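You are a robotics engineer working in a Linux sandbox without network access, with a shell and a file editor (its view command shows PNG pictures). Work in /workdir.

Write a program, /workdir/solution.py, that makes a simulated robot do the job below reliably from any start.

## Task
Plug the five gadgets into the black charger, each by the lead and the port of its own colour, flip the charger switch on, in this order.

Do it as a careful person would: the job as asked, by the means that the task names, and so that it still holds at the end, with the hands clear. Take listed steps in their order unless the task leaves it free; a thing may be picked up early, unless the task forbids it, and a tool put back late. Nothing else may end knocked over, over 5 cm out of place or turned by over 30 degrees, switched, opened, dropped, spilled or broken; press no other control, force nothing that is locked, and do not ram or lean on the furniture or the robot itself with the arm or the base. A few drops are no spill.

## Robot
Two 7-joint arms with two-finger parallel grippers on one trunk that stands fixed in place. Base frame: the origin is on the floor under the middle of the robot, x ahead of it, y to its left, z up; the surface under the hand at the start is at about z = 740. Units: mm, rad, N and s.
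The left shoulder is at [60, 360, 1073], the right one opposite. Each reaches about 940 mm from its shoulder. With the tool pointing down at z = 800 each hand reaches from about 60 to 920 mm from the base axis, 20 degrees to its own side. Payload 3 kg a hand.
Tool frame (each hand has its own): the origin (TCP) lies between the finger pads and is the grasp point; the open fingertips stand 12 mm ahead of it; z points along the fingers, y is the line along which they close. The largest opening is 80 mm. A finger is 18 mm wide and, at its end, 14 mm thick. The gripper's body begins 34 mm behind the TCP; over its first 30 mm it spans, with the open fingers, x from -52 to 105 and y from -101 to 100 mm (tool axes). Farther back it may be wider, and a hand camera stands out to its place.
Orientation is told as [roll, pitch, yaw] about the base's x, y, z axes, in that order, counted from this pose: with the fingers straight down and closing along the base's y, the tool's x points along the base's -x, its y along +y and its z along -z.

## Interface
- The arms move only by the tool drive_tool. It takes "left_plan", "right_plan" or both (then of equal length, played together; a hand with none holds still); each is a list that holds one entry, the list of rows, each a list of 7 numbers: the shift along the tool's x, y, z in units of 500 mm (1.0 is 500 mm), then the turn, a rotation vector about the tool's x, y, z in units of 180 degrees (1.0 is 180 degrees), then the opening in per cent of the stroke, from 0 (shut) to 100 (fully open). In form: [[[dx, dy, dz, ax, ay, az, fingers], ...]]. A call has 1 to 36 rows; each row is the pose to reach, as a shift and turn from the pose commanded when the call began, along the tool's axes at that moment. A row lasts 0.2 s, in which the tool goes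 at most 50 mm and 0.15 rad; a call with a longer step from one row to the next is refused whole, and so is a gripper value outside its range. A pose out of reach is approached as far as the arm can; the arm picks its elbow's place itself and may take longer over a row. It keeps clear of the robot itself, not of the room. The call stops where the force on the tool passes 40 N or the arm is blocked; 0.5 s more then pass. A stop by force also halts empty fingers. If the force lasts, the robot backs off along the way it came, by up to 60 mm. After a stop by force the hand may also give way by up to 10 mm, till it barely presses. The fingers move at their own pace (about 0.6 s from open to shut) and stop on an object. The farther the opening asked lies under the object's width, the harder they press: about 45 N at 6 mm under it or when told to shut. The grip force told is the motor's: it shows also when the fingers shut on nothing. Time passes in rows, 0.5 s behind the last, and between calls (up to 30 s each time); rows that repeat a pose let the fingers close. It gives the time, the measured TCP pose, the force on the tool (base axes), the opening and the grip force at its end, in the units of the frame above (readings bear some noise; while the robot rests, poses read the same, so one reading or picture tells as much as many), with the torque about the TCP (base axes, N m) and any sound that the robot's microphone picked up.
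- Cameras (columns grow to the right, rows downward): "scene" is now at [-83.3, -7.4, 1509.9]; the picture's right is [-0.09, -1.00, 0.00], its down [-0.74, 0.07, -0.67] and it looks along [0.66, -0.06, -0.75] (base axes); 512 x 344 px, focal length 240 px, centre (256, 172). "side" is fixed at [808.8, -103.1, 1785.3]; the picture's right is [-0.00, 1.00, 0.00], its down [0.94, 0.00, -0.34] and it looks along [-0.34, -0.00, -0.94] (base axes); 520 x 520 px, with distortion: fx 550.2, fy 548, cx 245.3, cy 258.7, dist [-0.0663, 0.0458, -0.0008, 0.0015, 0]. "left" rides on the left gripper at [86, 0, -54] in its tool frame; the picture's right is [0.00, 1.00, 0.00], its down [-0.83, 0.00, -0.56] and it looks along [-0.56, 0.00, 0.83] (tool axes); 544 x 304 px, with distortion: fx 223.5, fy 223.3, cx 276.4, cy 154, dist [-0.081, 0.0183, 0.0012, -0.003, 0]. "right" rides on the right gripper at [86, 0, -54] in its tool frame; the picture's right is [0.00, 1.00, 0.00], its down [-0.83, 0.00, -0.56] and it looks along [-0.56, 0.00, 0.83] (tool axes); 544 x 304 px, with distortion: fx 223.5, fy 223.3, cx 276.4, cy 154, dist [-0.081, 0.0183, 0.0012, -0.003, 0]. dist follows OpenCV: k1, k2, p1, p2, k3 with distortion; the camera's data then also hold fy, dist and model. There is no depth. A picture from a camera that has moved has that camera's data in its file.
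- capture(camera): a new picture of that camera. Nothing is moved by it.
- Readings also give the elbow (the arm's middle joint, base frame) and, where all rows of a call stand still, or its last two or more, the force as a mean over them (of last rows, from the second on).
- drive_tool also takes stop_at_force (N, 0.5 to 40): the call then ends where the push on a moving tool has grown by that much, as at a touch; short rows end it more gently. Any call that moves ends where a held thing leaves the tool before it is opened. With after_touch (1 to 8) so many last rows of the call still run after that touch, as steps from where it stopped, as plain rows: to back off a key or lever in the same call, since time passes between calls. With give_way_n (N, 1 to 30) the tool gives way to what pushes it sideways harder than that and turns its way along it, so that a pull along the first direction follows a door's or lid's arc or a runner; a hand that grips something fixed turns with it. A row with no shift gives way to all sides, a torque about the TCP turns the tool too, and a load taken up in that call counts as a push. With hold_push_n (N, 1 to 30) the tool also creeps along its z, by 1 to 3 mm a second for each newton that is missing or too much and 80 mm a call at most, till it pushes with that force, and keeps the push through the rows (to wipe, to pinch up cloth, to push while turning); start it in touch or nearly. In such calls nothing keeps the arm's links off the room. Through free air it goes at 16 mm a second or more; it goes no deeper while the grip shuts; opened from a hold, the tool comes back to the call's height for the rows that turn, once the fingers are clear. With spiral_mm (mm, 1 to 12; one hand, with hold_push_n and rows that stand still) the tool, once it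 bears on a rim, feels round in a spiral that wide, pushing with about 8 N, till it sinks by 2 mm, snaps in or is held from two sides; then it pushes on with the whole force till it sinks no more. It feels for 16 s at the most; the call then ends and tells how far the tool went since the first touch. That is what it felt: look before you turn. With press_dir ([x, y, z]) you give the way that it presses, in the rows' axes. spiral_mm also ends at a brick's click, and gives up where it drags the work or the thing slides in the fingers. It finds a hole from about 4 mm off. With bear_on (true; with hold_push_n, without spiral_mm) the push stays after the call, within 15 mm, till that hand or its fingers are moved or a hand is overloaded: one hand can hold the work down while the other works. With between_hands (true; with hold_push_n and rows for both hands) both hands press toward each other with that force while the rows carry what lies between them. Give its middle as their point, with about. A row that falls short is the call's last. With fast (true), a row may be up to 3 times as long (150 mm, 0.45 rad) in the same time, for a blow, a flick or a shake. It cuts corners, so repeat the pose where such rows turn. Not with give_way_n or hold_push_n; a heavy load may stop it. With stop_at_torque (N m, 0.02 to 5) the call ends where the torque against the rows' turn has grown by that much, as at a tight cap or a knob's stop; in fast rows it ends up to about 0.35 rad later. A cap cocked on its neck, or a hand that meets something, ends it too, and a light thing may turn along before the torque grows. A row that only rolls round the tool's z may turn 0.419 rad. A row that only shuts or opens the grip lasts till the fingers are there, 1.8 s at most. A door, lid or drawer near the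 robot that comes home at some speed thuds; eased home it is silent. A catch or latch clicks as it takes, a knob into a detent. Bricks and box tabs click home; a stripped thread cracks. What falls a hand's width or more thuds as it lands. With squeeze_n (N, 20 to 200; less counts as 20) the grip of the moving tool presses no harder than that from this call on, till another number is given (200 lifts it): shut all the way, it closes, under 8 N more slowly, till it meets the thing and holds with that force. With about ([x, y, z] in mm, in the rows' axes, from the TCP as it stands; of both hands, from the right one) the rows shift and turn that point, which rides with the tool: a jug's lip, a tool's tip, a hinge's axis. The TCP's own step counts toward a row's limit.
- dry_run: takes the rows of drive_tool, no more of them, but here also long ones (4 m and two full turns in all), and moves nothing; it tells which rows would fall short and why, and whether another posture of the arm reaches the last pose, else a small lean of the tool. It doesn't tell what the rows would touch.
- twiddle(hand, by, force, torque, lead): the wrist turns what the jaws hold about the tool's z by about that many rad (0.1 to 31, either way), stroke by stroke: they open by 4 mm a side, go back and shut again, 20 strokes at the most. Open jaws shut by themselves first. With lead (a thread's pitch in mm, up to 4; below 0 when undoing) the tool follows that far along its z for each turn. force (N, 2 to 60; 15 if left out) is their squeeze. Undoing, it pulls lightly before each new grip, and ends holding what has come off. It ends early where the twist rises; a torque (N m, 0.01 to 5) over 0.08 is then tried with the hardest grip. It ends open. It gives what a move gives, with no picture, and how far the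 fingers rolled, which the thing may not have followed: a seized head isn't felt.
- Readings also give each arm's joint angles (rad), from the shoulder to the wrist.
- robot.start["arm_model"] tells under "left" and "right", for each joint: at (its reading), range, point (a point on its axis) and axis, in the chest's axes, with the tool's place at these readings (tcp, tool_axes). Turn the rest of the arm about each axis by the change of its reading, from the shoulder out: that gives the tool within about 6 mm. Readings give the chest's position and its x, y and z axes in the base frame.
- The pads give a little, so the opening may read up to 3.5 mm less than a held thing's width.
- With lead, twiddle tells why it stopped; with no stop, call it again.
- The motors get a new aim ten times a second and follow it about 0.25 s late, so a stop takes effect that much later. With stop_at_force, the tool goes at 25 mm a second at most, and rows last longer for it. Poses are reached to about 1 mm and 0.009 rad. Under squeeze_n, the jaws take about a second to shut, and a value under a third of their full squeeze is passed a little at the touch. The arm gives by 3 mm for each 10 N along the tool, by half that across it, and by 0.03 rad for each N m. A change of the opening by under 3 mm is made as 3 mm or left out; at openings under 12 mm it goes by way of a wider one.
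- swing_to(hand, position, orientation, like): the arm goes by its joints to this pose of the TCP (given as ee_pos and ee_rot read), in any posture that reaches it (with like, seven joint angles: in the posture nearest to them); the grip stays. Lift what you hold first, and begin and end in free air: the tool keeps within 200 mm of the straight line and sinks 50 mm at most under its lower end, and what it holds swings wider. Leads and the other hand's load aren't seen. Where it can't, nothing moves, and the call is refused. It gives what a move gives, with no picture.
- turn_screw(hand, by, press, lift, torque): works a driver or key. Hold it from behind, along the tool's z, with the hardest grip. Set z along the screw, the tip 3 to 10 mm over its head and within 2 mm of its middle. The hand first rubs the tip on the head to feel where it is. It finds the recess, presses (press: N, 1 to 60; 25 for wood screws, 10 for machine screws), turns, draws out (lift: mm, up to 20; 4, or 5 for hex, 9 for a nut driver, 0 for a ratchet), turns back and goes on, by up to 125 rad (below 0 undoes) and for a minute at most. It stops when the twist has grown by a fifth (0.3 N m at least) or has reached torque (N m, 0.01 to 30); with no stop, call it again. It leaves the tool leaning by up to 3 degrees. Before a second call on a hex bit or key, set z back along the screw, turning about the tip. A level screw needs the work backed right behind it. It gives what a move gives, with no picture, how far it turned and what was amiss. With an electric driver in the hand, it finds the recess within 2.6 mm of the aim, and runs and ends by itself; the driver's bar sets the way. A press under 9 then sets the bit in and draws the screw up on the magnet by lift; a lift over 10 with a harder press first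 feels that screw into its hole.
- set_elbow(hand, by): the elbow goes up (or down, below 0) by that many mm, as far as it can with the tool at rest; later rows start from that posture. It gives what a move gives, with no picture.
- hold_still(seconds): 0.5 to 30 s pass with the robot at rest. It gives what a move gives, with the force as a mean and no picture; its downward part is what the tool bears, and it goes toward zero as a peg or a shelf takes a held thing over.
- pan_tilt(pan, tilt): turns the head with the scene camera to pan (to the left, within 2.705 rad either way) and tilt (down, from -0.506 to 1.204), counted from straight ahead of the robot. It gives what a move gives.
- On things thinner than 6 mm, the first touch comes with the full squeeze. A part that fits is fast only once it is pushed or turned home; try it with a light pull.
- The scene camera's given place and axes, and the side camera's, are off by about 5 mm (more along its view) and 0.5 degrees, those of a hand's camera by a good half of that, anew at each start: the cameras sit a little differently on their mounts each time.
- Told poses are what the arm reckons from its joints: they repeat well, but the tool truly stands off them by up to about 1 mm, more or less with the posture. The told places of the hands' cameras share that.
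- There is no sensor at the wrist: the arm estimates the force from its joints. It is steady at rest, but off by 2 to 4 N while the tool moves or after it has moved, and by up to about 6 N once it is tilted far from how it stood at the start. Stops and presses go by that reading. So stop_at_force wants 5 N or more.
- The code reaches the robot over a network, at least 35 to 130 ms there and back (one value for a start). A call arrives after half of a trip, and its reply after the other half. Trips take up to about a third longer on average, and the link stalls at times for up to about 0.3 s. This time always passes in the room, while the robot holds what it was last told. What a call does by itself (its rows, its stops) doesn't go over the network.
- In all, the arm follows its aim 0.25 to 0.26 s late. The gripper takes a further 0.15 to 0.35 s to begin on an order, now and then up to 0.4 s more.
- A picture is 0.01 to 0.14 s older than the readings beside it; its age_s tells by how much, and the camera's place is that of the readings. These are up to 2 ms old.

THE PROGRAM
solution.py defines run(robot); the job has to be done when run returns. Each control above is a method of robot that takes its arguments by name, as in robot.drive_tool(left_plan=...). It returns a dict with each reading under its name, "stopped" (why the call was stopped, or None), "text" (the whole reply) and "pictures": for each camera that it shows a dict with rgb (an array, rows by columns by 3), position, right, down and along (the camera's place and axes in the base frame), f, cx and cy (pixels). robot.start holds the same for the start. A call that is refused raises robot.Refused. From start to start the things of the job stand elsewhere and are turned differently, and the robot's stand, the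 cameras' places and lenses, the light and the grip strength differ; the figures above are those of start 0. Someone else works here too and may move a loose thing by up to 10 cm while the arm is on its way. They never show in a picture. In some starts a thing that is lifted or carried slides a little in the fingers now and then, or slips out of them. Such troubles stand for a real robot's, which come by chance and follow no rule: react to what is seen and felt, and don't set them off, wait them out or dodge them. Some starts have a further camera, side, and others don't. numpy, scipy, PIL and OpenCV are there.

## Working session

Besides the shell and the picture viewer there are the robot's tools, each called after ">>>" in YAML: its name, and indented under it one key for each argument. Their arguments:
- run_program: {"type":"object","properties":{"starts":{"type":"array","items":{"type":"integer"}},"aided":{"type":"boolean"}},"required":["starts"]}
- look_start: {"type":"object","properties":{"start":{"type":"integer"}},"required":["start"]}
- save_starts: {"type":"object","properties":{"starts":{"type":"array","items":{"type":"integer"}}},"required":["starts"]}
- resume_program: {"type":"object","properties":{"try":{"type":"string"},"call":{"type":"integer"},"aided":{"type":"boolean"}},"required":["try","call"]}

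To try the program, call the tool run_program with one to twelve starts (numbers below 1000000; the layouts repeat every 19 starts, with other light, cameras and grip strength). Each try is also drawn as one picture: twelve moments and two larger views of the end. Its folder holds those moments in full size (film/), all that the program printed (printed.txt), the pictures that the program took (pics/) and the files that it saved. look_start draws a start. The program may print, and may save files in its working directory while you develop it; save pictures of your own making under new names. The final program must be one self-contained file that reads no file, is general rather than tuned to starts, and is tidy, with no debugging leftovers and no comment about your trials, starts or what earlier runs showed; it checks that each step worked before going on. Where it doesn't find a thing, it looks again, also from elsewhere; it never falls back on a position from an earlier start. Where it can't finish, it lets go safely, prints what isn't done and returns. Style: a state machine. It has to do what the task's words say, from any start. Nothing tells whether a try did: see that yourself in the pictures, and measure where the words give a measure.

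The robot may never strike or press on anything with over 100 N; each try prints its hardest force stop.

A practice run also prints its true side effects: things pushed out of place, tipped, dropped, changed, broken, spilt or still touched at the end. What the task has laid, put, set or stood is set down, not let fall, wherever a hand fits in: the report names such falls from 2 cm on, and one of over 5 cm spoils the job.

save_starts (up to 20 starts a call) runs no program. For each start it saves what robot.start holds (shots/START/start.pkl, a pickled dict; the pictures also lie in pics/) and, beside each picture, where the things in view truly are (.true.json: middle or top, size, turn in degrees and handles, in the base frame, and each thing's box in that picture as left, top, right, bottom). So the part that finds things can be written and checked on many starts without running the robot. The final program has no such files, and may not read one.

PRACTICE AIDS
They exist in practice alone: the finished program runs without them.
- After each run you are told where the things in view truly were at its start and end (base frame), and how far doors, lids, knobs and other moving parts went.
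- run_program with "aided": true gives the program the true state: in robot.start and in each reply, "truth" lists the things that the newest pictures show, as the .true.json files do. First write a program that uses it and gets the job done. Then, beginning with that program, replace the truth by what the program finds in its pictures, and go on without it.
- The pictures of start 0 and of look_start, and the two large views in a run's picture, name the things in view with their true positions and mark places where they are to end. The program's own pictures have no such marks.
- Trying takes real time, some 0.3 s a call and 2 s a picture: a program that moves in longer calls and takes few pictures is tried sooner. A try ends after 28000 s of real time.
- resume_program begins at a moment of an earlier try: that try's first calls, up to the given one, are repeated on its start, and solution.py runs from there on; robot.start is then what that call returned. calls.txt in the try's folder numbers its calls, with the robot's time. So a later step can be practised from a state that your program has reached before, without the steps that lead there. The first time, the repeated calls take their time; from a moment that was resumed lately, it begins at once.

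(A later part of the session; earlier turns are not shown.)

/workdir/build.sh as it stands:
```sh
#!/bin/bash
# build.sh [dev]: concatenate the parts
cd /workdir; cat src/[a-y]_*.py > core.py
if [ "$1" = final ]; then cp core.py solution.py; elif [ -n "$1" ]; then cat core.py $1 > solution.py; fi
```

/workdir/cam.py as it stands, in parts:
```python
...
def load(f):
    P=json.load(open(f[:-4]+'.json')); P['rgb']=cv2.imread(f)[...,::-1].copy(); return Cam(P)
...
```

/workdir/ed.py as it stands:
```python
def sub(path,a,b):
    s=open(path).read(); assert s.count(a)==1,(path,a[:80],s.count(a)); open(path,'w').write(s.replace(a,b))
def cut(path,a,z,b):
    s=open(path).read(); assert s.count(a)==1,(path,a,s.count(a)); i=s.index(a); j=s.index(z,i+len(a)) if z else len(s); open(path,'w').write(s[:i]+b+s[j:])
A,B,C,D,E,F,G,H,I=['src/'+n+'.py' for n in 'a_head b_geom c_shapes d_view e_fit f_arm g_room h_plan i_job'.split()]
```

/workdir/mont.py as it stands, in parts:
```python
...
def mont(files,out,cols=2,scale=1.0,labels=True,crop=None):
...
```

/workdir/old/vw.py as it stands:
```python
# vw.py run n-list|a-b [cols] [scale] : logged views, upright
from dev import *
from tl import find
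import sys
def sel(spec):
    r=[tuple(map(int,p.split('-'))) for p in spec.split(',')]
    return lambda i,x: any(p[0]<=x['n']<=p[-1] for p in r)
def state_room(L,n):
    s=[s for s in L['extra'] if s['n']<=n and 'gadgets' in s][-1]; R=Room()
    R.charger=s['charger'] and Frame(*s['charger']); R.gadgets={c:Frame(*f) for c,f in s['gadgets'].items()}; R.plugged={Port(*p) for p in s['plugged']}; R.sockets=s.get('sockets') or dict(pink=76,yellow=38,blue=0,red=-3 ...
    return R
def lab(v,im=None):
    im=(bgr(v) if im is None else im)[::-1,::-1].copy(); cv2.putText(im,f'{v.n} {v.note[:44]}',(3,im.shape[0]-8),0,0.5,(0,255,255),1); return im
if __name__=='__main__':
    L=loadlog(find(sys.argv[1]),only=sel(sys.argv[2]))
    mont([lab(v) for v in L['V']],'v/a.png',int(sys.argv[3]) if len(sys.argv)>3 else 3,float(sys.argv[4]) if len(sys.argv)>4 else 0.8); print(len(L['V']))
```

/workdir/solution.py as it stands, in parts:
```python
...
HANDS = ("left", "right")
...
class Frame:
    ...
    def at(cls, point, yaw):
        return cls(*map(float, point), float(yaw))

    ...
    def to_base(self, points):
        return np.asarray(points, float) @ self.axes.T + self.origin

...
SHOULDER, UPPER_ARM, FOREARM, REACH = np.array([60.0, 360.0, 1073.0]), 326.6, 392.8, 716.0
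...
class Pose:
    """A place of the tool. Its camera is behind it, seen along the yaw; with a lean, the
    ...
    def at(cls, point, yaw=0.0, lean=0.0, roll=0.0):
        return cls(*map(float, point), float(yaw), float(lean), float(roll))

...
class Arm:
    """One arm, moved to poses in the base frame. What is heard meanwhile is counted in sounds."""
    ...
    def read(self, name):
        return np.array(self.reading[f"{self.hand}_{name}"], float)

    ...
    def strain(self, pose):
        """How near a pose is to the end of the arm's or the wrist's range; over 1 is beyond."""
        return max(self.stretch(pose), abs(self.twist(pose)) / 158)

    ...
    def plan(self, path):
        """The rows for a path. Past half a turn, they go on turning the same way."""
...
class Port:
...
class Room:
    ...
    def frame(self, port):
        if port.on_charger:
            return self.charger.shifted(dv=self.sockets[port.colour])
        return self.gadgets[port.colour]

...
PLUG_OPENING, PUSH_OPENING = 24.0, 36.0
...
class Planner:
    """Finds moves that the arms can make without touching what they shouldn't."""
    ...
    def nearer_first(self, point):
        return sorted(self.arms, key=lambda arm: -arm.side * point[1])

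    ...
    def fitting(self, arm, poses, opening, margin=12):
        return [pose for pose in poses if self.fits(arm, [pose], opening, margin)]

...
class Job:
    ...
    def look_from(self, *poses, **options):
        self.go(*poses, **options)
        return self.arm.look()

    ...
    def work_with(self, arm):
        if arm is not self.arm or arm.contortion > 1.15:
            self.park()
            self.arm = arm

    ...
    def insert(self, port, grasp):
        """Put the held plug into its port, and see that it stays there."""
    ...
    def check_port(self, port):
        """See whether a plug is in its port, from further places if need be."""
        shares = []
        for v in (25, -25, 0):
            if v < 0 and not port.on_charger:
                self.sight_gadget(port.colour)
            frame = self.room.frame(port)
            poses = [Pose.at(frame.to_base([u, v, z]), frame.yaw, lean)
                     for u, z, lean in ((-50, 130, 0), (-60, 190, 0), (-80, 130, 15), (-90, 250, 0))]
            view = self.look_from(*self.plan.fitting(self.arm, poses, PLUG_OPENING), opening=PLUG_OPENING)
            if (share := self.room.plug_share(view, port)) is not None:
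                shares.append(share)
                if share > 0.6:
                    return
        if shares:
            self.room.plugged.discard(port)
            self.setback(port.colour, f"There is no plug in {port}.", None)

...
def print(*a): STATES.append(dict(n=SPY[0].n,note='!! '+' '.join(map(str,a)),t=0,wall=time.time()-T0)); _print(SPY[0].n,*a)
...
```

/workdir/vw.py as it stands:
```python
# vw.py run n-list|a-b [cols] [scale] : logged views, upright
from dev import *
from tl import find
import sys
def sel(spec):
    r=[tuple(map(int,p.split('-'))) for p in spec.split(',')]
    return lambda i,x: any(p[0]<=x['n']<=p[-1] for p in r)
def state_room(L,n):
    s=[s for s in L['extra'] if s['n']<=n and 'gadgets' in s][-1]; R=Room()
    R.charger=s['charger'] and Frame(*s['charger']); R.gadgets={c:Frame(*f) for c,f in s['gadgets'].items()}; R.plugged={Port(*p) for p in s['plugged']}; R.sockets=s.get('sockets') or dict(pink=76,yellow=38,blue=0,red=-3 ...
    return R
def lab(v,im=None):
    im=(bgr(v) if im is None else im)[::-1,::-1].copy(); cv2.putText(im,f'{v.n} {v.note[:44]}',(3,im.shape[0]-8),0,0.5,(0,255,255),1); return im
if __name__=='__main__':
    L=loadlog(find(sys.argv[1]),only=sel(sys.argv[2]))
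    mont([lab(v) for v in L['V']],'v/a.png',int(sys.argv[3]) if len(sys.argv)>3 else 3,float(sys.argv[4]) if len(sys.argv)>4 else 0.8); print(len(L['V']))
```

View /workdir/v/a.png

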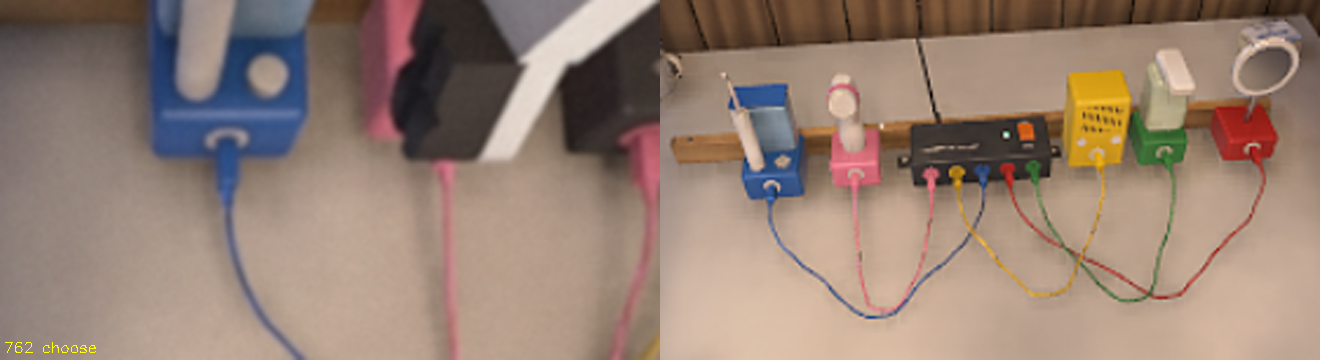

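```bash
cd /workdir; python3 - <<'E'
from ed import *
sub(I,'''        """See whether a plug is in its port, from further places if need be."""''','''        """See whether a plug is in its port, from further places or with the other hand if need be."""''')
sub(I,'''            view = self.look_from(*self.plan.fitting(self.arm, poses, PLUG_OPENING), opening=PLUG_OPENING)
''','''            if not self.plan.fitting(self.arm, poses, PLUG_OPENING):
                self.work_with(self.plan.nearer_first(frame.origin)[0])
            view = self.look_from(*self.plan.fitting(self.arm, poses, PLUG_OPENING), opening=PLUG_OPENING)
''')
E
cp -r src src_v29; ./build.sh final; cp solution.py final_v29.py; python3 - <<'E'
import sys,pickle,re; sys.path.insert(0,'/workdir')
from vw import *
L=pickle.load(open('runs/038_start38000/log.pkl','rb')); R=state_room(L,385); R.plugged.add(Port('blue',False))
arms=[]
for hand in HANDS:
    a=Arm.__new__(Arm); a.hand=hand; a.side=1 if hand=='left' else -1; a.shoulder=SHOULDER*[1,a.side,1]; arms.append(a)
P=Planner(R,arms); f=R.gadgets['blue']
poses=[Pose.at(f.to_base([u,25,z]),f.yaw,l) for u,z,l in ((-50,130,0),(-60,190,0),(-80,130,15),(-90,250,0))]
for a in arms: print(a.hand,[round(a.strain(p),3) for p in poses],len(P.fitting(a,poses,PLUG_OPENING)))
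s=open('solution.py').read(); print(len(s.splitlines()),max(map(len,s.splitlines())),re.findall(r'open\(|pickle|truth|imwrite|TODO|debug',s),s.count('print('))
E
grep -n "  # \|^# [A-Za-z]" solution.py | cut -c1-135; python3 -c "print([19*(5000+211*k)+l for k,l in enumerate([0,1,8,10,11,13,16,17,4,5,6,7])])"; md5sum solution.py
```

```text
left [np.float64(0.659), np.float64(0.652), np.float64(0.549), np.float64(0.628)] 3
right [np.float64(1.064), np.float64(1.059), np.float64(0.994), np.float64(1.043)] 0
2253 110 [] 3
113:RING = (6.1, 12.0)                   # inner and outer radius of a port's ring
114:PAD = (9.5, -5.5, 9.4, 8.75)         # a pad's front, rear, depth and half width
116:SOCKETS = np.arange(-2, 3) * 38.0    # v of the charger's ports
119:BATTEN = (87, 106, -468, 468, 0, 42)  # in the charger's frame
124:SEATED_PLUG = (-42, 0, -6, 6, 15, PORT_HEIGHT + 6)  # in its port's frame
136:    hold: tuple                      # the point between the pads
138:    hold_yaws: tuple                 # 0: the pads take its sides, 90: its front and back
169:# How far the bend of a lead that lies doubled is from its plugs.
172:# The lanes in which the leads wait for their turn, by the side of their gadgets: the u and v of
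173:# the bend in the charger's frame, and the way the plugs point. They are filled from the outside
174:# and emptied from the inside, so that no lead ever has to be drawn from under another.
178:# The leads that wait on the right, where the cords of all the others will come to lie.
194:# Hue window and the saturations at which a pixel counts as none and as all of the colour.
204:# The paint by which a plug is outlined. Light and shade make parts of red and pink plugs look alike.
206:# Hue window of the tint that a cord gives to the table, and its strength from close by.
323:        rgb = self.rgb.clip(0, 255 / self.camera.cast.max())  # glare is white
858:# The two ports of each lead; the one on the left is plugged in first.
1607:# How far the hand aims ahead of a plug, and how far under it, in one push after another. A plug
1608:# whose cord kept its tail up is held nose down, and has to be levered level in the port's mouth.
1648:    # ---- moving about
1728:    # ---- states: finding things
1762:    # ---- states: backing the gadgets
1874:    # ---- states: sorting the leads
1962:    # ---- states: plugging in
2207:    # ---- states: switching on
[95000, 99010, 103026, 107037, 111047, 115058, 119070, 123080, 127076, 131086, 135096, 139106]
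83fd6b4eeea85243e0ff2d656b566721  solution.py
```

>>> run_program:
  starts: [95000,99010,103026,107037,111047,115058,119070,123080,127076,131086,135096,139106]

```text
start 95000: the program ran to its end; ended at 1694 s after 886 calls; force stops 1, the hardest at 40 N; side effects: none; picture: runs/039_start95000/film.png
truly, at the start (base frame, mm): green lead middle [464.0, 207.0, 742.0]; green plug middle [389.0, 91.0, 746.0], turned -114.0 degrees; green plug middle [427.0, 74.0, 746.0], turned -141.0 degrees; red lead middle [559.0, 144.0, 743.0]; red plug middle [475.0, 4.0, 746.0], turned 163.0 degrees; red plug middle [510.0, -11.0, 746.0], turned -156.0 degrees; yellow lead middle [592.0, 23.0, 744.0]; yellow plug middle [591.0, -109.0, 746.0], turned -167.0 degrees; yellow plug middle [632.0, -106.0, 746.0], turned 178.0 degrees; blue lead middle [436.0, -293.0, 742.0]; blue plug middle [430.0, -145.0, 746.0], turned 44.0 degrees; blue plug middle [472.0, -150.0, 746.0], turned 70.0 degrees; pink lead middle [519.0, -335.0, 742.0]; pink plug middle [512.0, -212.0, 746.0], turned 58.0 degrees; pink plug middle [554.0, -216.0, 746.0], turned 52.0 degrees; charger switch middle [707.0, -120.0, 797.0], turned to -9.0 degrees (shut -9.0, open 9.0)
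truly, at the end (base frame, mm): green lead middle [526.0, -227.0, 754.0]; green plug middle [660.0, -327.0, 768.0], turned -152.0 degrees; green plug middle [650.0, -126.0, 768.0], turned -136.0 degrees; red lead middle [562.0, -266.0, 756.0]; red plug middle [656.0, -462.0, 768.0], turned -90.0 degrees; red plug middle [650.0, -88.0, 768.0], turned -90.0 degrees; yellow lead middle [541.0, -121.0, 754.0]; yellow plug middle [665.0, -226.0, 768.0], turned 45.0 degrees; yellow plug middle [650.0, -12.0, 768.0], turned -127.0 degrees; blue lead middle [527.0, 102.0, 749.0]; blue plug middle [648.0, 259.0, 768.0], turned -176.0 degrees; blue plug middle [650.0, -50.0, 768.0], turned -155.0 degrees; pink lead middle [536.0, 86.0, 752.0]; pink plug middle [660.0, 138.0, 768.0], turned -180.0 degrees; pink plug middle [650.0, 26.0, 768.0], turned -129.0 degrees; charger switch middle [708.0, -120.0, 797.0], turned to 9.0 degrees (shut -9.0, open 9.0)
truly, parts that move: charger switch turns from -9 (shut) to 9 (open) degrees: -9 at the start, -9 to 9 on the way, 9 at the end
All is plugged in and on.

start 99010: the program ran to its end; ended at 1941 s after 1020 calls; force stops 0; side effects: none; picture: runs/039_start99010/film.png
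truly, at the start (base frame, mm): green lead middle [412.0, 244.0, 742.0]; green plug middle [353.0, 119.0, 746.0], turned -107.0 degrees; green plug middle [393.0, 107.0, 746.0], turned -134.0 degrees; red lead middle [506.0, 321.0, 742.0]; red plug middle [465.0, 176.0, 746.0], turned -112.0 degrees; red plug middle [501.0, 156.0, 746.0], turned -164.0 degrees; yellow lead middle [549.0, 181.0, 742.0]; yellow plug middle [544.0, 45.0, 746.0], turned 83.0 degrees; yellow plug middle [581.0, 64.0, 746.0], turned -100.0 degrees; blue lead middle [494.0, -105.0, 746.0]; blue plug middle [440.0, 30.0, 746.0], turned -64.0 degrees; blue plug middle [481.0, 40.0, 746.0], turned 115.0 degrees; pink lead middle [455.0, -154.0, 742.0]; pink plug middle [485.0, -34.0, 746.0], turned -100.0 degrees; pink plug middle [523.0, -51.0, 746.0], turned 159.0 degrees; charger switch middle [707.0, -20.0, 797.0], turned to -9.0 degrees (shut -9.0, open 9.0)
truly, at the end (base frame, mm): green lead middle [526.0, -123.0, 749.0]; green plug middle [659.0, -218.0, 767.0], turned -156.0 degrees; green plug middle [650.0, -26.0, 768.0], turned 162.0 degrees; red lead middle [525.0, -183.0, 751.0]; red plug middle [656.0, -367.0, 768.0], turned 93.0 degrees; red plug middle [650.0, 12.0, 768.0], turned 175.0 degrees; yellow lead middle [539.0, -13.0, 751.0]; yellow plug middle [666.0, -129.0, 768.0], turned -164.0 degrees; yellow plug middle [649.0, 88.0, 767.0], turned -172.0 degrees; blue lead middle [594.0, 179.0, 758.0]; blue plug middle [650.0, 50.0, 768.0], turned -37.0 degrees; blue plug middle [648.0, 347.0, 768.0], turned -127.0 degrees; pink lead middle [537.0, 185.0, 752.0]; pink plug middle [660.0, 229.0, 768.0], turned -155.0 degrees; pink plug middle [650.0, 126.0, 768.0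], turned 143.0 degrees; charger switch middle [707.0, -20.0, 797.0], turned to 9.0 degrees (shut -9.0, open 9.0)
truly, parts that move: charger switch turns from -9 (shut) to 9 (open) degrees: -9 at the start, -9 to 9 on the way, 9 at the end
All is plugged in and on.

start 103026: the program ran to its end; ended at 1447 s after 759 calls; force stops 0; side effects: none; picture: runs/039_start103026/film.png
truly, at the start (base frame, mm): green lead middle [458.0, 305.0, 742.0]; green plug middle [445.0, 167.0, 746.0], turned -86.0 degrees; green plug middle [487.0, 170.0, 746.0], turned -113.0 degrees; red lead middle [585.0, 352.0, 742.0]; red plug middle [569.0, 189.0, 746.0], turned -134.0 degrees; red plug middle [611.0, 191.0, 746.0], turned -74.0 degrees; yellow lead middle [695.0, 200.0, 742.0]; yellow plug middle [645.0, 85.0, 746.0], turned -116.0 degrees; yellow plug middle [682.0, 65.0, 746.0], turned 111.0 degrees; blue lead middle [494.0, -87.0, 742.0]; blue plug middle [529.0, 57.0, 746.0], turned 28.0 degrees; blue plug middle [568.0, 41.0, 746.0], turned 55.0 degrees; pink lead middle [689.0, -236.0, 742.0]; pink plug middle [617.0, -141.0, 746.0], turned 111.0 degrees; pink plug middle [651.0, -116.0, 746.0], turned -108.0 degrees; charger switch middle [807.0, -20.0, 797.0], turned to -9.0 degrees (shut -9.0, open 9.0)
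truly, at the end (base frame, mm): green lead middle [627.0, -128.0, 750.0]; green plug middle [760.0, -228.0, 768.0], turned 179.0 degrees; green plug middle [750.0, -26.0, 768.0], turned 139.0 degrees; red lead middle [628.0, -162.0, 752.0]; red plug middle [756.0, -369.0, 768.0], turned 110.0 degrees; red plug middle [750.0, 12.0, 768.0], turned 179.0 degrees; yellow lead middle [645.0, -45.0, 755.0]; yellow plug middle [766.0, -125.0, 768.0], turned 130.0 degrees; yellow plug middle [750.0, 88.0, 768.0], turned -153.0 degrees; blue lead middle [628.0, 206.0, 749.0]; blue plug middle [748.0, 367.0, 768.0], turned -136.0 degrees; blue plug middle [750.0, 50.0, 768.0], turned -135.0 degrees; pink lead middle [639.0, 198.0, 751.0]; pink plug middle [760.0, 236.0, 768.0], turned -127.0 degrees; pink plug middle [750.0, 126.0, 768.0], turned -167.0 degrees; charger switch middle [807.0, -20.0, 797.0], turned to 9.0 degrees (shut -9.0, open 9.0)
truly, parts that move: charger switch turns from -9 (shut) to 9 (open) degrees: -9 at the start, -9 to 9 on the way, 9 at the end
All is plugged in and on.

start 107037: the program ran to its end; ended at 1516 s after 805 calls; force stops 0; side effects: none; picture: runs/039_start107037/film.png
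truly, at the start (base frame, mm): green lead middle [453.0, 301.0, 742.0]; green plug middle [477.0, 165.0, 746.0], turned -145.0 degrees; green plug middle [517.0, 178.0, 746.0], turned -135.0 degrees; red lead middle [672.0, 433.0, 743.0]; red plug middle [635.0, 275.0, 746.0], turned -146.0 degrees; red plug middle [675.0, 270.0, 746.0], turned -49.0 degrees; yellow lead middle [662.0, 335.0, 743.0]; yellow plug middle [656.0, 201.0, 746.0], turned -173.0 degrees; yellow plug middle [698.0, 207.0, 746.0], turned 166.0 degrees; blue lead middle [472.0, -97.0, 742.0]; blue plug middle [536.0, 37.0, 746.0], turned 32.0 degrees; blue plug middle [571.0, 14.0, 746.0], turned 80.0 degrees; pink lead middle [583.0, -59.0, 742.0]; pink plug middle [624.0, 58.0, 746.0], turned 35.0 degrees; pink plug middle [661.0, 37.0, 746.0], turned 27.0 degrees; charger switch middle [807.0, 30.0, 797.0], turned to -9.0 degrees (shut -9.0, open 9.0)
truly, at the end (base frame, mm): green lead middle [628.0, -76.0, 752.0]; green plug middle [760.0, -188.0, 768.0], turned 148.0 degrees; green plug middle [750.0, 24.0, 768.0], turned -150.0 degrees; red lead middle [624.0, -122.0, 749.0]; red plug middle [756.0, -308.0, 768.0], turned -101.0 degrees; red plug middle [750.0, 62.0, 768.0], turned 123.0 degrees; yellow lead middle [638.0, 24.0, 750.0]; yellow plug middle [766.0, -83.0, 768.0], turned -138.0 degrees; yellow plug middle [750.0, 138.0, 768.0], turned -142.0 degrees; blue lead middle [630.0, 250.0, 750.0]; blue plug middle [748.0, 411.0, 768.0], turned 180.0 degrees; blue plug middle [750.0, 100.0, 768.0], turned -164.0 degrees; pink lead middle [637.0, 238.0, 751.0]; pink plug middle [758.0, 293.0, 768.0], turned -148.0 degrees; pink plug middle [750.0, 176.0, 768.0], turned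 -124.0 degrees; charger switch middle [807.0, 30.0, 797.0], turned to 9.0 degrees (shut -9.0, open 9.0)
truly, parts that move: charger switch turns from -9 (shut) to 9 (open) degrees: -9 at the start, -9 to 9 on the way, 9 at the end
All is plugged in and on.

start 111047: the program ran to its end; ended at 1519 s after 792 calls; force stops 0; side effects: none; picture: runs/039_start111047/film.png
truly, at the start (base frame, mm): green lead middle [486.0, 77.0, 746.0]; green plug middle [426.0, -44.0, 746.0], turned -104.0 degrees; green plug middle [466.0, -55.0, 746.0], turned -104.0 degrees; red lead middle [442.0, 181.0, 742.0]; red plug middle [488.0, 25.0, 746.0], turned -78.0 degrees; red plug middle [527.0, 42.0, 746.0], turned 41.0 degrees; yellow lead middle [645.0, 112.0, 742.0]; yellow plug middle [643.0, -6.0, 746.0], turned -85.0 degrees; yellow plug middle [683.0, -17.0, 746.0], turned 167.0 degrees; blue lead middle [592.0, -169.0, 742.0]; blue plug middle [553.0, -25.0, 746.0], turned -91.0 degrees; blue plug middle [595.0, -22.0, 746.0], turned 143.0 degrees; pink lead middle [612.0, -272.0, 743.0]; pink plug middle [592.0, -152.0, 746.0], turned 80.0 degrees; pink plug middle [632.0, -148.0, 746.0], turned -3.0 degrees; charger switch middle [757.0, -120.0, 797.0], turned to -9.0 degrees (shut -9.0, open 9.0)
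truly, at the end (base frame, mm): green lead middle [579.0, -227.0, 753.0]; green plug middle [710.0, -342.0, 768.0], turned -164.0 degrees; green plug middle [700.0, -126.0, 768.0], turned -158.0 degrees; red lead middle [577.0, -280.0, 749.0]; red plug middle [706.0, -469.0, 768.0], turned 127.0 degrees; red plug middle [700.0, -88.0, 768.0], turned -124.0 degrees; yellow lead middle [592.0, -142.0, 754.0]; yellow plug middle [716.0, -232.0, 768.0], turned -177.0 degrees; yellow plug middle [700.0, -12.0, 768.0], turned -142.0 degrees; blue lead middle [571.0, 88.0, 749.0]; blue plug middle [698.0, 227.0, 768.0], turned -150.0 degrees; blue plug middle [700.0, -50.0, 768.0], turned -145.0 degrees; pink lead middle [587.0, 87.0, 753.0]; pink plug middle [710.0, 122.0, 768.0], turned -168.0 degrees; pink plug middle [700.0, 26.0, 768.0], turned 155.0 degrees; charger switch middle [758.0, -120.0, 797.0], turned to 9.0 degrees (shut -9.0, open 9.0)
truly, parts that move: charger switch turns from -9 (shut) to 9 (open) degrees: -9 at the start, -9 to 9 on the way, 9 at the end
All is plugged in and on.

start 115058: the program ran to its end; ended at 1533 s after 814 calls; force stops 0; side effects: none; picture: runs/039_start115058/film.png
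truly, at the start (base frame, mm): green lead middle [434.0, 215.0, 741.0]; green plug middle [478.0, 84.0, 746.0], turned -140.0 degrees; green plug middle [515.0, 103.0, 746.0], turned -152.0 degrees; red lead middle [583.0, 123.0, 742.0]; red plug middle [575.0, -40.0, 746.0], turned -131.0 degrees; red plug middle [616.0, -37.0, 746.0], turned -72.0 degrees; yellow lead middle [645.0, 186.0, 742.0]; yellow plug middle [643.0, 52.0, 746.0], turned -102.0 degrees; yellow plug middle [684.0, 58.0, 746.0], turned -109.0 degrees; blue lead middle [478.0, -327.0, 742.0]; blue plug middle [548.0, -196.0, 746.0], turned 26.0 degrees; blue plug middle [582.0, -221.0, 746.0], turned 58.0 degrees; pink lead middle [671.0, -252.0, 742.0]; pink plug middle [617.0, -142.0, 746.0], turned 87.0 degrees; pink plug middle [657.0, -130.0, 746.0], turned 0.0 degrees; charger switch middle [807.0, -120.0, 797.0], turned to -9.0 degrees (shut -9.0, open 9.0)
truly, at the end (base frame, mm): green lead middle [629.0, -228.0, 750.0]; green plug middle [760.0, -342.0, 768.0], turned 157.0 degrees; green plug middle [750.0, -126.0, 768.0], turned -160.0 degrees; red lead middle [658.0, -275.0, 761.0]; red plug middle [756.0, -441.0, 768.0], turned -90.0 degrees; red plug middle [750.0, -88.0, 768.0], turned 159.0 degrees; yellow lead middle [639.0, -127.0, 751.0]; yellow plug middle [766.0, -236.0, 768.0], turned -127.0 degrees; yellow plug middle [750.0, -12.0, 768.0], turned -152.0 degrees; blue lead middle [630.0, 110.0, 749.0]; blue plug middle [748.0, 270.0, 768.0], turned 135.0 degrees; blue plug middle [750.0, -50.0, 768.0], turned -128.0 degrees; pink lead middle [637.0, 94.0, 753.0]; pink plug middle [760.0, 145.0, 768.0], turned 147.0 degrees; pink plug middle [750.0, 26.0, 768.0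], turned 139.0 degrees; charger switch middle [807.0, -120.0, 797.0], turned to 9.0 degrees (shut -9.0, open 9.0)
truly, parts that move: charger switch turns from -9 (shut) to 9 (open) degrees: -9 at the start, -9 to 9 on the way, 9 at the end
All is plugged in and on.

start 119070: the program ran to its end; ended at 1783 s after 943 calls; force stops 0; side effects: none; picture: runs/039_start119070/film.png
truly, at the start (base frame, mm): green lead middle [321.0, 261.0, 738.0]; green plug middle [365.0, 130.0, 746.0], turned -126.0 degrees; green plug middle [402.0, 149.0, 746.0], turned -162.0 degrees; red lead middle [512.0, 302.0, 742.0]; red plug middle [488.0, 161.0, 746.0], turned -97.0 degrees; red plug middle [524.0, 139.0, 746.0], turned 136.0 degrees; yellow lead middle [602.0, 179.0, 742.0]; yellow plug middle [570.0, 65.0, 746.0], turned -91.0 degrees; yellow plug middle [606.0, 44.0, 746.0], turned 115.0 degrees; blue lead middle [460.0, -118.0, 742.0]; blue plug middle [455.0, 23.0, 746.0], turned 65.0 degrees; blue plug middle [496.0, 28.0, 746.0], turned -129.0 degrees; pink lead middle [500.0, -256.0, 742.0]; pink plug middle [520.0, -135.0, 746.0], turned 45.0 degrees; pink plug middle [560.0, -148.0, 746.0], turned 39.0 degrees; charger switch middle [707.0, -70.0, 797.0], turned to -9.0 degrees (shut -9.0, open 9.0)
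truly, at the end (base frame, mm): green lead middle [530.0, -185.0, 750.0]; green plug middle [660.0, -295.0, 768.0], turned -118.0 degrees; green plug middle [650.0, -76.0, 768.0], turned -173.0 degrees; red lead middle [521.0, -224.0, 751.0]; red plug middle [656.0, -395.0, 768.0], turned -86.0 degrees; red plug middle [650.0, -38.0, 768.0], turned -164.0 degrees; yellow lead middle [539.0, -85.0, 753.0]; yellow plug middle [666.0, -172.0, 768.0], turned -174.0 degrees; yellow plug middle [650.0, 38.0, 768.0], turned -154.0 degrees; blue lead middle [524.0, 129.0, 753.0]; blue plug middle [650.0, 0.0, 768.0], turned 19.0 degrees; blue plug middle [648.0, 286.0, 768.0], turned 42.0 degrees; pink lead middle [536.0, 136.0, 751.0]; pink plug middle [660.0, 179.0, 768.0], turned -165.0 degrees; pink plug middle [650.0, 76.0, 768.0], turned -170.0 degrees; charger switch middle [707.0, -70.0, 797.0], turned to 9.0 degrees (shut -9.0, open 9.0)
truly, parts that move: charger switch turns from -9 (shut) to 9 (open) degrees: -9 at the start, -9 to 9 on the way, 9 at the end
The yellow gadget didn't slide.
The yellow gadget didn't slide.
All is plugged in and on.

start 123080: the program ran to its end; ended at 1450 s after 765 calls; force stops 1, the hardest at 40 N; side effects: none; picture: runs/039_start123080/film.png
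truly, at the start (base frame, mm): green lead middle [394.0, 252.0, 742.0]; green plug middle [390.0, 113.0, 746.0], turned -83.0 degrees; green plug middle [431.0, 118.0, 746.0], turned -110.0 degrees; red lead middle [497.0, 282.0, 742.0]; red plug middle [474.0, 121.0, 746.0], turned -136.0 degrees; red plug middle [516.0, 120.0, 746.0], turned -77.0 degrees; yellow lead middle [605.0, 226.0, 742.0]; yellow plug middle [570.0, 106.0, 746.0], turned -103.0 degrees; yellow plug middle [609.0, 90.0, 746.0], turned 116.0 degrees; blue lead middle [376.0, -227.0, 742.0]; blue plug middle [437.0, -92.0, 746.0], turned 27.0 degrees; blue plug middle [473.0, -114.0, 746.0], turned 52.0 degrees; pink lead middle [527.0, -214.0, 742.0]; pink plug middle [513.0, -92.0, 746.0], turned 62.0 degrees; pink plug middle [555.0, -94.0, 746.0], turned 56.0 degrees; charger switch middle [707.0, -20.0, 797.0], turned to -9.0 degrees (shut -9.0, open 9.0)
truly, at the end (base frame, mm): green lead middle [531.0, -142.0, 750.0]; green plug middle [660.0, -258.0, 768.0], turned -172.0 degrees; green plug middle [650.0, -26.0, 768.0], turned -167.0 degrees; red lead middle [526.0, -178.0, 751.0]; red plug middle [656.0, -367.0, 768.0], turned -81.0 degrees; red plug middle [650.0, 12.0, 768.0], turned -146.0 degrees; yellow lead middle [538.0, -30.0, 752.0]; yellow plug middle [666.0, -120.0, 768.0], turned 138.0 degrees; yellow plug middle [650.0, 88.0, 768.0], turned 178.0 degrees; blue lead middle [522.0, 192.0, 749.0]; blue plug middle [647.0, 334.0, 768.0], turned -159.0 degrees; blue plug middle [650.0, 50.0, 768.0], turned -168.0 degrees; pink lead middle [536.0, 181.0, 752.0]; pink plug middle [660.0, 231.0, 768.0], turned -168.0 degrees; pink plug middle [650.0, 126.0, 768.0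], turned -133.0 degrees; charger switch middle [707.0, -20.0, 797.0], turned to 9.0 degrees (shut -9.0, open 9.0)
truly, parts that move: charger switch turns from -9 (shut) to 9 (open) degrees: -9 at the start, -9 to 9 on the way, 9 at the end
All is plugged in and on.

start 127076: the program ran to its end; ended at 1617 s after 839 calls; force stops 1, the hardest at 40 N; side effects: none; picture: runs/039_start127076/film.png
truly, at the start (base frame, mm): green lead middle [292.0, 130.0, 742.0]; green plug middle [317.0, -6.0, 746.0], turned -164.0 degrees; green plug middle [356.0, 8.0, 746.0], turned -158.0 degrees; red lead middle [485.0, 325.0, 742.0]; red plug middle [485.0, 162.0, 746.0], turned 114.0 degrees; red plug middle [527.0, 167.0, 746.0], turned -69.0 degrees; yellow lead middle [455.0, 173.0, 743.0]; yellow plug middle [483.0, 44.0, 746.0], turned -60.0 degrees; yellow plug middle [521.0, 60.0, 746.0], turned 48.0 degrees; blue lead middle [438.0, -250.0, 742.0]; blue plug middle [385.0, -112.0, 746.0], turned 63.0 degrees; blue plug middle [426.0, -103.0, 746.0], turned 89.0 degrees; pink lead middle [520.0, -165.0, 742.0]; pink plug middle [540.0, -43.0, 746.0], turned 46.0 degrees; pink plug middle [580.0, -57.0, 746.0], turned 40.0 degrees; charger switch middle [657.0, -70.0, 797.0], turned to -9.0 degrees (shut -9.0, open 9.0)
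truly, at the end (base frame, mm): green lead middle [481.0, -159.0, 750.0]; green plug middle [610.0, -274.0, 768.0], turned -164.0 degrees; green plug middle [600.0, -76.0, 768.0], turned -149.0 degrees; red lead middle [469.0, -212.0, 750.0]; red plug middle [606.0, -388.0, 767.0], turned -176.0 degrees; red plug middle [600.0, -38.0, 768.0], turned -154.0 degrees; yellow lead middle [486.0, -68.0, 752.0]; yellow plug middle [616.0, -170.0, 768.0], turned 148.0 degrees; yellow plug middle [600.0, 38.0, 768.0], turned -123.0 degrees; blue lead middle [473.0, 143.0, 749.0]; blue plug middle [597.0, 287.0, 768.0], turned -175.0 degrees; blue plug middle [600.0, 0.0, 768.0], turned -142.0 degrees; pink lead middle [486.0, 133.0, 752.0]; pink plug middle [610.0, 183.0, 768.0], turned -171.0 degrees; pink plug middle [600.0, 76.0, 768.0], turned -156.0 degrees; charger switch middle [657.0, -70.0, 797.0], turned to 9.0 degrees (shut -9.0, open 9.0)
truly, parts that move: charger switch turns from -9 (shut) to 9 (open) degrees: -9 at the start, -9 to 9 on the way, 9 at the end
All is plugged in and on.

start 131086: the program ran to its end; ended at 1547 s after 817 calls; force stops 1, the hardest at 40 N; side effects: none; picture: runs/039_start131086/film.png
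truly, at the start (base frame, mm): green lead middle [409.0, 245.0, 742.0]; green plug middle [359.0, 116.0, 746.0], turned 80.0 degrees; green plug middle [400.0, 107.0, 746.0], turned -128.0 degrees; red lead middle [414.0, 160.0, 744.0]; red plug middle [430.0, 1.0, 746.0], turned -159.0 degrees; red plug middle [470.0, 11.0, 746.0], turned -99.0 degrees; yellow lead middle [517.0, 142.0, 742.0]; yellow plug middle [519.0, 9.0, 746.0], turned -100.0 degrees; yellow plug middle [561.0, 17.0, 746.0], turned -107.0 degrees; blue lead middle [385.0, -229.0, 742.0]; blue plug middle [422.0, -85.0, 746.0], turned 27.0 degrees; blue plug middle [461.0, -102.0, 746.0], turned 54.0 degrees; pink lead middle [584.0, -220.0, 742.0]; pink plug middle [508.0, -123.0, 746.0], turned 93.0 degrees; pink plug middle [545.0, -103.0, 746.0], turned 87.0 degrees; charger switch middle [707.0, -70.0, 797.0], turned to -9.0 degrees (shut -9.0, open 9.0)
truly, at the end (base frame, mm): green lead middle [528.0, -177.0, 750.0]; green plug middle [660.0, -283.0, 768.0], turned -122.0 degrees; green plug middle [650.0, -76.0, 768.0], turned -170.0 degrees; red lead middle [520.0, -222.0, 751.0]; red plug middle [656.0, -404.0, 767.0], turned -173.0 degrees; red plug middle [650.0, -38.0, 768.0], turned -154.0 degrees; yellow lead middle [539.0, -78.0, 752.0]; yellow plug middle [666.0, -188.0, 768.0], turned -161.0 degrees; yellow plug middle [650.0, 38.0, 768.0], turned -109.0 degrees; blue lead middle [527.0, 156.0, 749.0]; blue plug middle [648.0, 310.0, 768.0], turned 125.0 degrees; blue plug middle [650.0, 0.0, 768.0], turned -178.0 degrees; pink lead middle [537.0, 142.0, 752.0]; pink plug middle [660.0, 198.0, 768.0], turned -141.0 degrees; pink plug middle [650.0, 76.0, 768.0],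 turned -171.0 degrees; charger switch middle [707.0, -70.0, 797.0], turned to 9.0 degrees (shut -9.0, open 9.0)
truly, parts that move: charger switch turns from -9 (shut) to 9 (open) degrees: -9 at the start, -9 to 9 on the way, 9 at the end
The yellow gadget met something on its way.
All is plugged in and on.

start 135096: the program ran to its end; ended at 1623 s after 880 calls; force stops 0; side effects: none; picture: runs/039_start135096/film.png
truly, at the start (base frame, mm): green lead middle [429.0, 340.0, 740.0]; green plug middle [472.0, 209.0, 746.0], turned -133.0 degrees; green plug middle [509.0, 228.0, 746.0], turned -153.0 degrees; red lead middle [614.0, 234.0, 743.0]; red plug middle [522.0, 99.0, 746.0], turned 142.0 degrees; red plug middle [560.0, 82.0, 746.0], turned -176.0 degrees; yellow lead middle [671.0, 229.0, 743.0]; yellow plug middle [637.0, 102.0, 746.0], turned -27.0 degrees; yellow plug middle [677.0, 96.0, 746.0], turned 33.0 degrees; blue lead middle [573.0, -141.0, 743.0]; blue plug middle [517.0, -3.0, 746.0], turned -163.0 degrees; blue plug middle [558.0, 6.0, 746.0], turned -168.0 degrees; pink lead middle [634.0, -149.0, 743.0]; pink plug middle [633.0, -28.0, 746.0], turned 14.0 degrees; pink plug middle [674.0, -31.0, 746.0], turned -28.0 degrees; charger switch middle [807.0, -20.0, 797.0], turned to -9.0 degrees (shut -9.0, open 9.0)
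truly, at the end (base frame, mm): green lead middle [632.0, -126.0, 754.0]; green plug middle [760.0, -255.0, 768.0], turned -55.0 degrees; green plug middle [750.0, -26.0, 768.0], turned 73.0 degrees; red lead middle [683.0, -119.0, 763.0]; red plug middle [750.0, 12.0, 768.0], turned 91.0 degrees; red plug middle [756.0, -355.0, 768.0], turned -90.0 degrees; yellow lead middle [643.0, -35.0, 751.0]; yellow plug middle [766.0, -125.0, 768.0], turned -148.0 degrees; yellow plug middle [750.0, 88.0, 768.0], turned -91.0 degrees; blue lead middle [680.0, 139.0, 769.0]; blue plug middle [750.0, 50.0, 768.0], turned -36.0 degrees; blue plug middle [748.0, 339.0, 768.0], turned -89.0 degrees; pink lead middle [649.0, 178.0, 754.0]; pink plug middle [760.0, 229.0, 768.0], turned 2.0 degrees; pink plug middle [750.0, 126.0, 768.0], turned -19.0 degrees; charger switch middle [807.0, -20.0, 797.0], turned to 9.0 degrees (shut -9.0, open 9.0)
truly, parts that move: charger switch turns from -9 (shut) to 9 (open) degrees: -9 at the start, -9 to 9 on the way, 9 at the end
All is plugged in and on.

start 139106: the program ran to its end; ended at 1747 s after 919 calls; force stops 0; side effects: none; picture: runs/039_start139106/film.png
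truly, at the start (base frame, mm): green lead middle [472.0, 127.0, 742.0]; green plug middle [455.0, -10.0, 746.0], turned -88.0 degrees; green plug middle [497.0, -9.0, 746.0], turned -115.0 degrees; red lead middle [545.0, 119.0, 743.0]; red plug middle [548.0, -45.0, 746.0], turned -138.0 degrees; red plug middle [589.0, -38.0, 746.0], turned -88.0 degrees; yellow lead middle [603.0, 79.0, 743.0]; yellow plug middle [670.0, -36.0, 746.0], turned -144.0 degrees; yellow plug middle [702.0, -11.0, 746.0], turned -145.0 degrees; blue lead middle [556.0, -282.0, 744.0]; blue plug middle [488.0, -151.0, 746.0], turned 22.0 degrees; blue plug middle [528.0, -138.0, 746.0], turned 38.0 degrees; pink lead middle [597.0, -301.0, 743.0]; pink plug middle [596.0, -173.0, 746.0], turned 178.0 degrees; pink plug middle [638.0, -191.0, 746.0], turned -176.0 degrees; charger switch middle [807.0, -120.0, 797.0], turned to -9.0 degrees (shut -9.0, open 9.0)
truly, at the end (base frame, mm): green lead middle [626.0, -222.0, 753.0]; green plug middle [760.0, -320.0, 768.0], turned 50.0 degrees; green plug middle [750.0, -126.0, 768.0], turned 169.0 degrees; red lead middle [616.0, -254.0, 749.0]; red plug middle [756.0, -421.0, 768.0], turned -112.0 degrees; red plug middle [750.0, -88.0, 768.0], turned -170.0 degrees; yellow lead middle [637.0, -121.0, 751.0]; yellow plug middle [766.0, -222.0, 768.0], turned -131.0 degrees; yellow plug middle [750.0, -12.0, 768.0], turned -151.0 degrees; blue lead middle [622.0, 91.0, 749.0]; blue plug middle [747.0, 229.0, 768.0], turned -174.0 degrees; blue plug middle [750.0, -50.0, 768.0], turned 156.0 degrees; pink lead middle [636.0, 78.0, 752.0]; pink plug middle [760.0, 121.0, 768.0], turned -166.0 degrees; pink plug middle [750.0, 26.0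, 768.0], turned -142.0 degrees; charger switch middle [808.0, -120.0, 797.0], turned to 9.0 degrees (shut -9.0, open 9.0)
truly, parts that move: charger switch turns from -9 (shut) to 9 (open) degrees: -9 at the start, -9 to 9 on the way, 9 at the end
All is plugged in and on.
```

```bash
cd /workdir && md5sum solution.py final_v29.py && ls -d runs/039_* && cat mont.py | head -40
```

```text
83fd6b4eeea85243e0ff2d656b566721  solution.py
83fd6b4eeea85243e0ff2d656b566721  final_v29.py
runs/039_start103026
runs/039_start107037
runs/039_start111047
runs/039_start115058
runs/039_start119070
runs/039_start123080
runs/039_start127076
runs/039_start131086
runs/039_start135096
runs/039_start139106
runs/039_start95000
runs/039_start99010
import sys,cv2,numpy as np
def mont(files,out,cols=2,scale=1.0,labels=True,crop=None):
    ims=[]
    for f in files:
        im=cv2.imread(f) if isinstance(f,str) else f
        if im is None: continue
        if crop: im=im[crop[1]:crop[3],crop[0]:crop[2]]
        im=cv2.resize(im,None,fx=scale,fy=scale,interpolation=cv2.INTER_CUBIC if scale>1 else cv2.INTER_AREA)
        if labels and isinstance(f,str): cv2.putText(im,f[-34:],(3,14),0,0.45,(0,255,255),1)
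        ims.append(im)
    h=max(i.shape[0] for i in ims);w=max(i.shape[1] for i in ims)
    rows=(len(ims)+cols-1)//cols
    M=np.zeros((rows*h,cols*w,3),np.uint8)
    for k,i in enumerate(ims): M[k//cols*h:k//cols*h+i.shape[0],k%cols*w:k%cols*w+i.shape[1]]=i
    cv2.imwrite(out,M)
if __name__=='__main__':
    mont(sys.argv[4:],sys.argv[1],int(sys.argv[2]),float(sys.argv[3]))
```

```bash
cd /workdir && ls runs/039_start95000 runs/039_start95000/film && python3 -c "
from glob import glob
from mont import mont
fs=[sorted(glob(d+'/film/*.png'))[-1] for d in sorted(glob('runs/039_*'))]
import cv2
print(cv2.imread(fs[0]).shape)
mont(fs[:6],'v/a.png',3,1.0)
mont(fs[6:],'v/b.png',3,1.0)
"; for d in runs/039_*; do echo "== $d"; cat $d/printed.txt | head -20; done
```

```text
runs/039_start95000:
calls.txt
film
film.png
pics
printed.txt
solution.py

runs/039_start95000/film:
00_0s.png
01_51s.png
02_89s.png
03_146s.png
04_233s.png
05_400s.png
06_555s.png
07_847s.png
08_994s.png
09_1225s.png
10_1434s.png
11_1694s.png
(400, 640, 3)
== runs/039_start103026
All is plugged in and on.
== runs/039_start107037
All is plugged in and on.
== runs/039_start111047
All is plugged in and on.
== runs/039_start115058
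All is plugged in and on.
== runs/039_start119070
The yellow gadget didn't slide.
The yellow gadget didn't slide.
All is plugged in and on.
== runs/039_start123080
All is plugged in and on.
== runs/039_start127076
All is plugged in and on.
== runs/039_start131086
The yellow gadget met something on its way.
All is plugged in and on.
== runs/039_start135096
All is plugged in and on.
== runs/039_start139106
All is plugged in and on.
== runs/039_start95000
All is plugged in and on.
== runs/039_start99010
All is plugged in and on.
```

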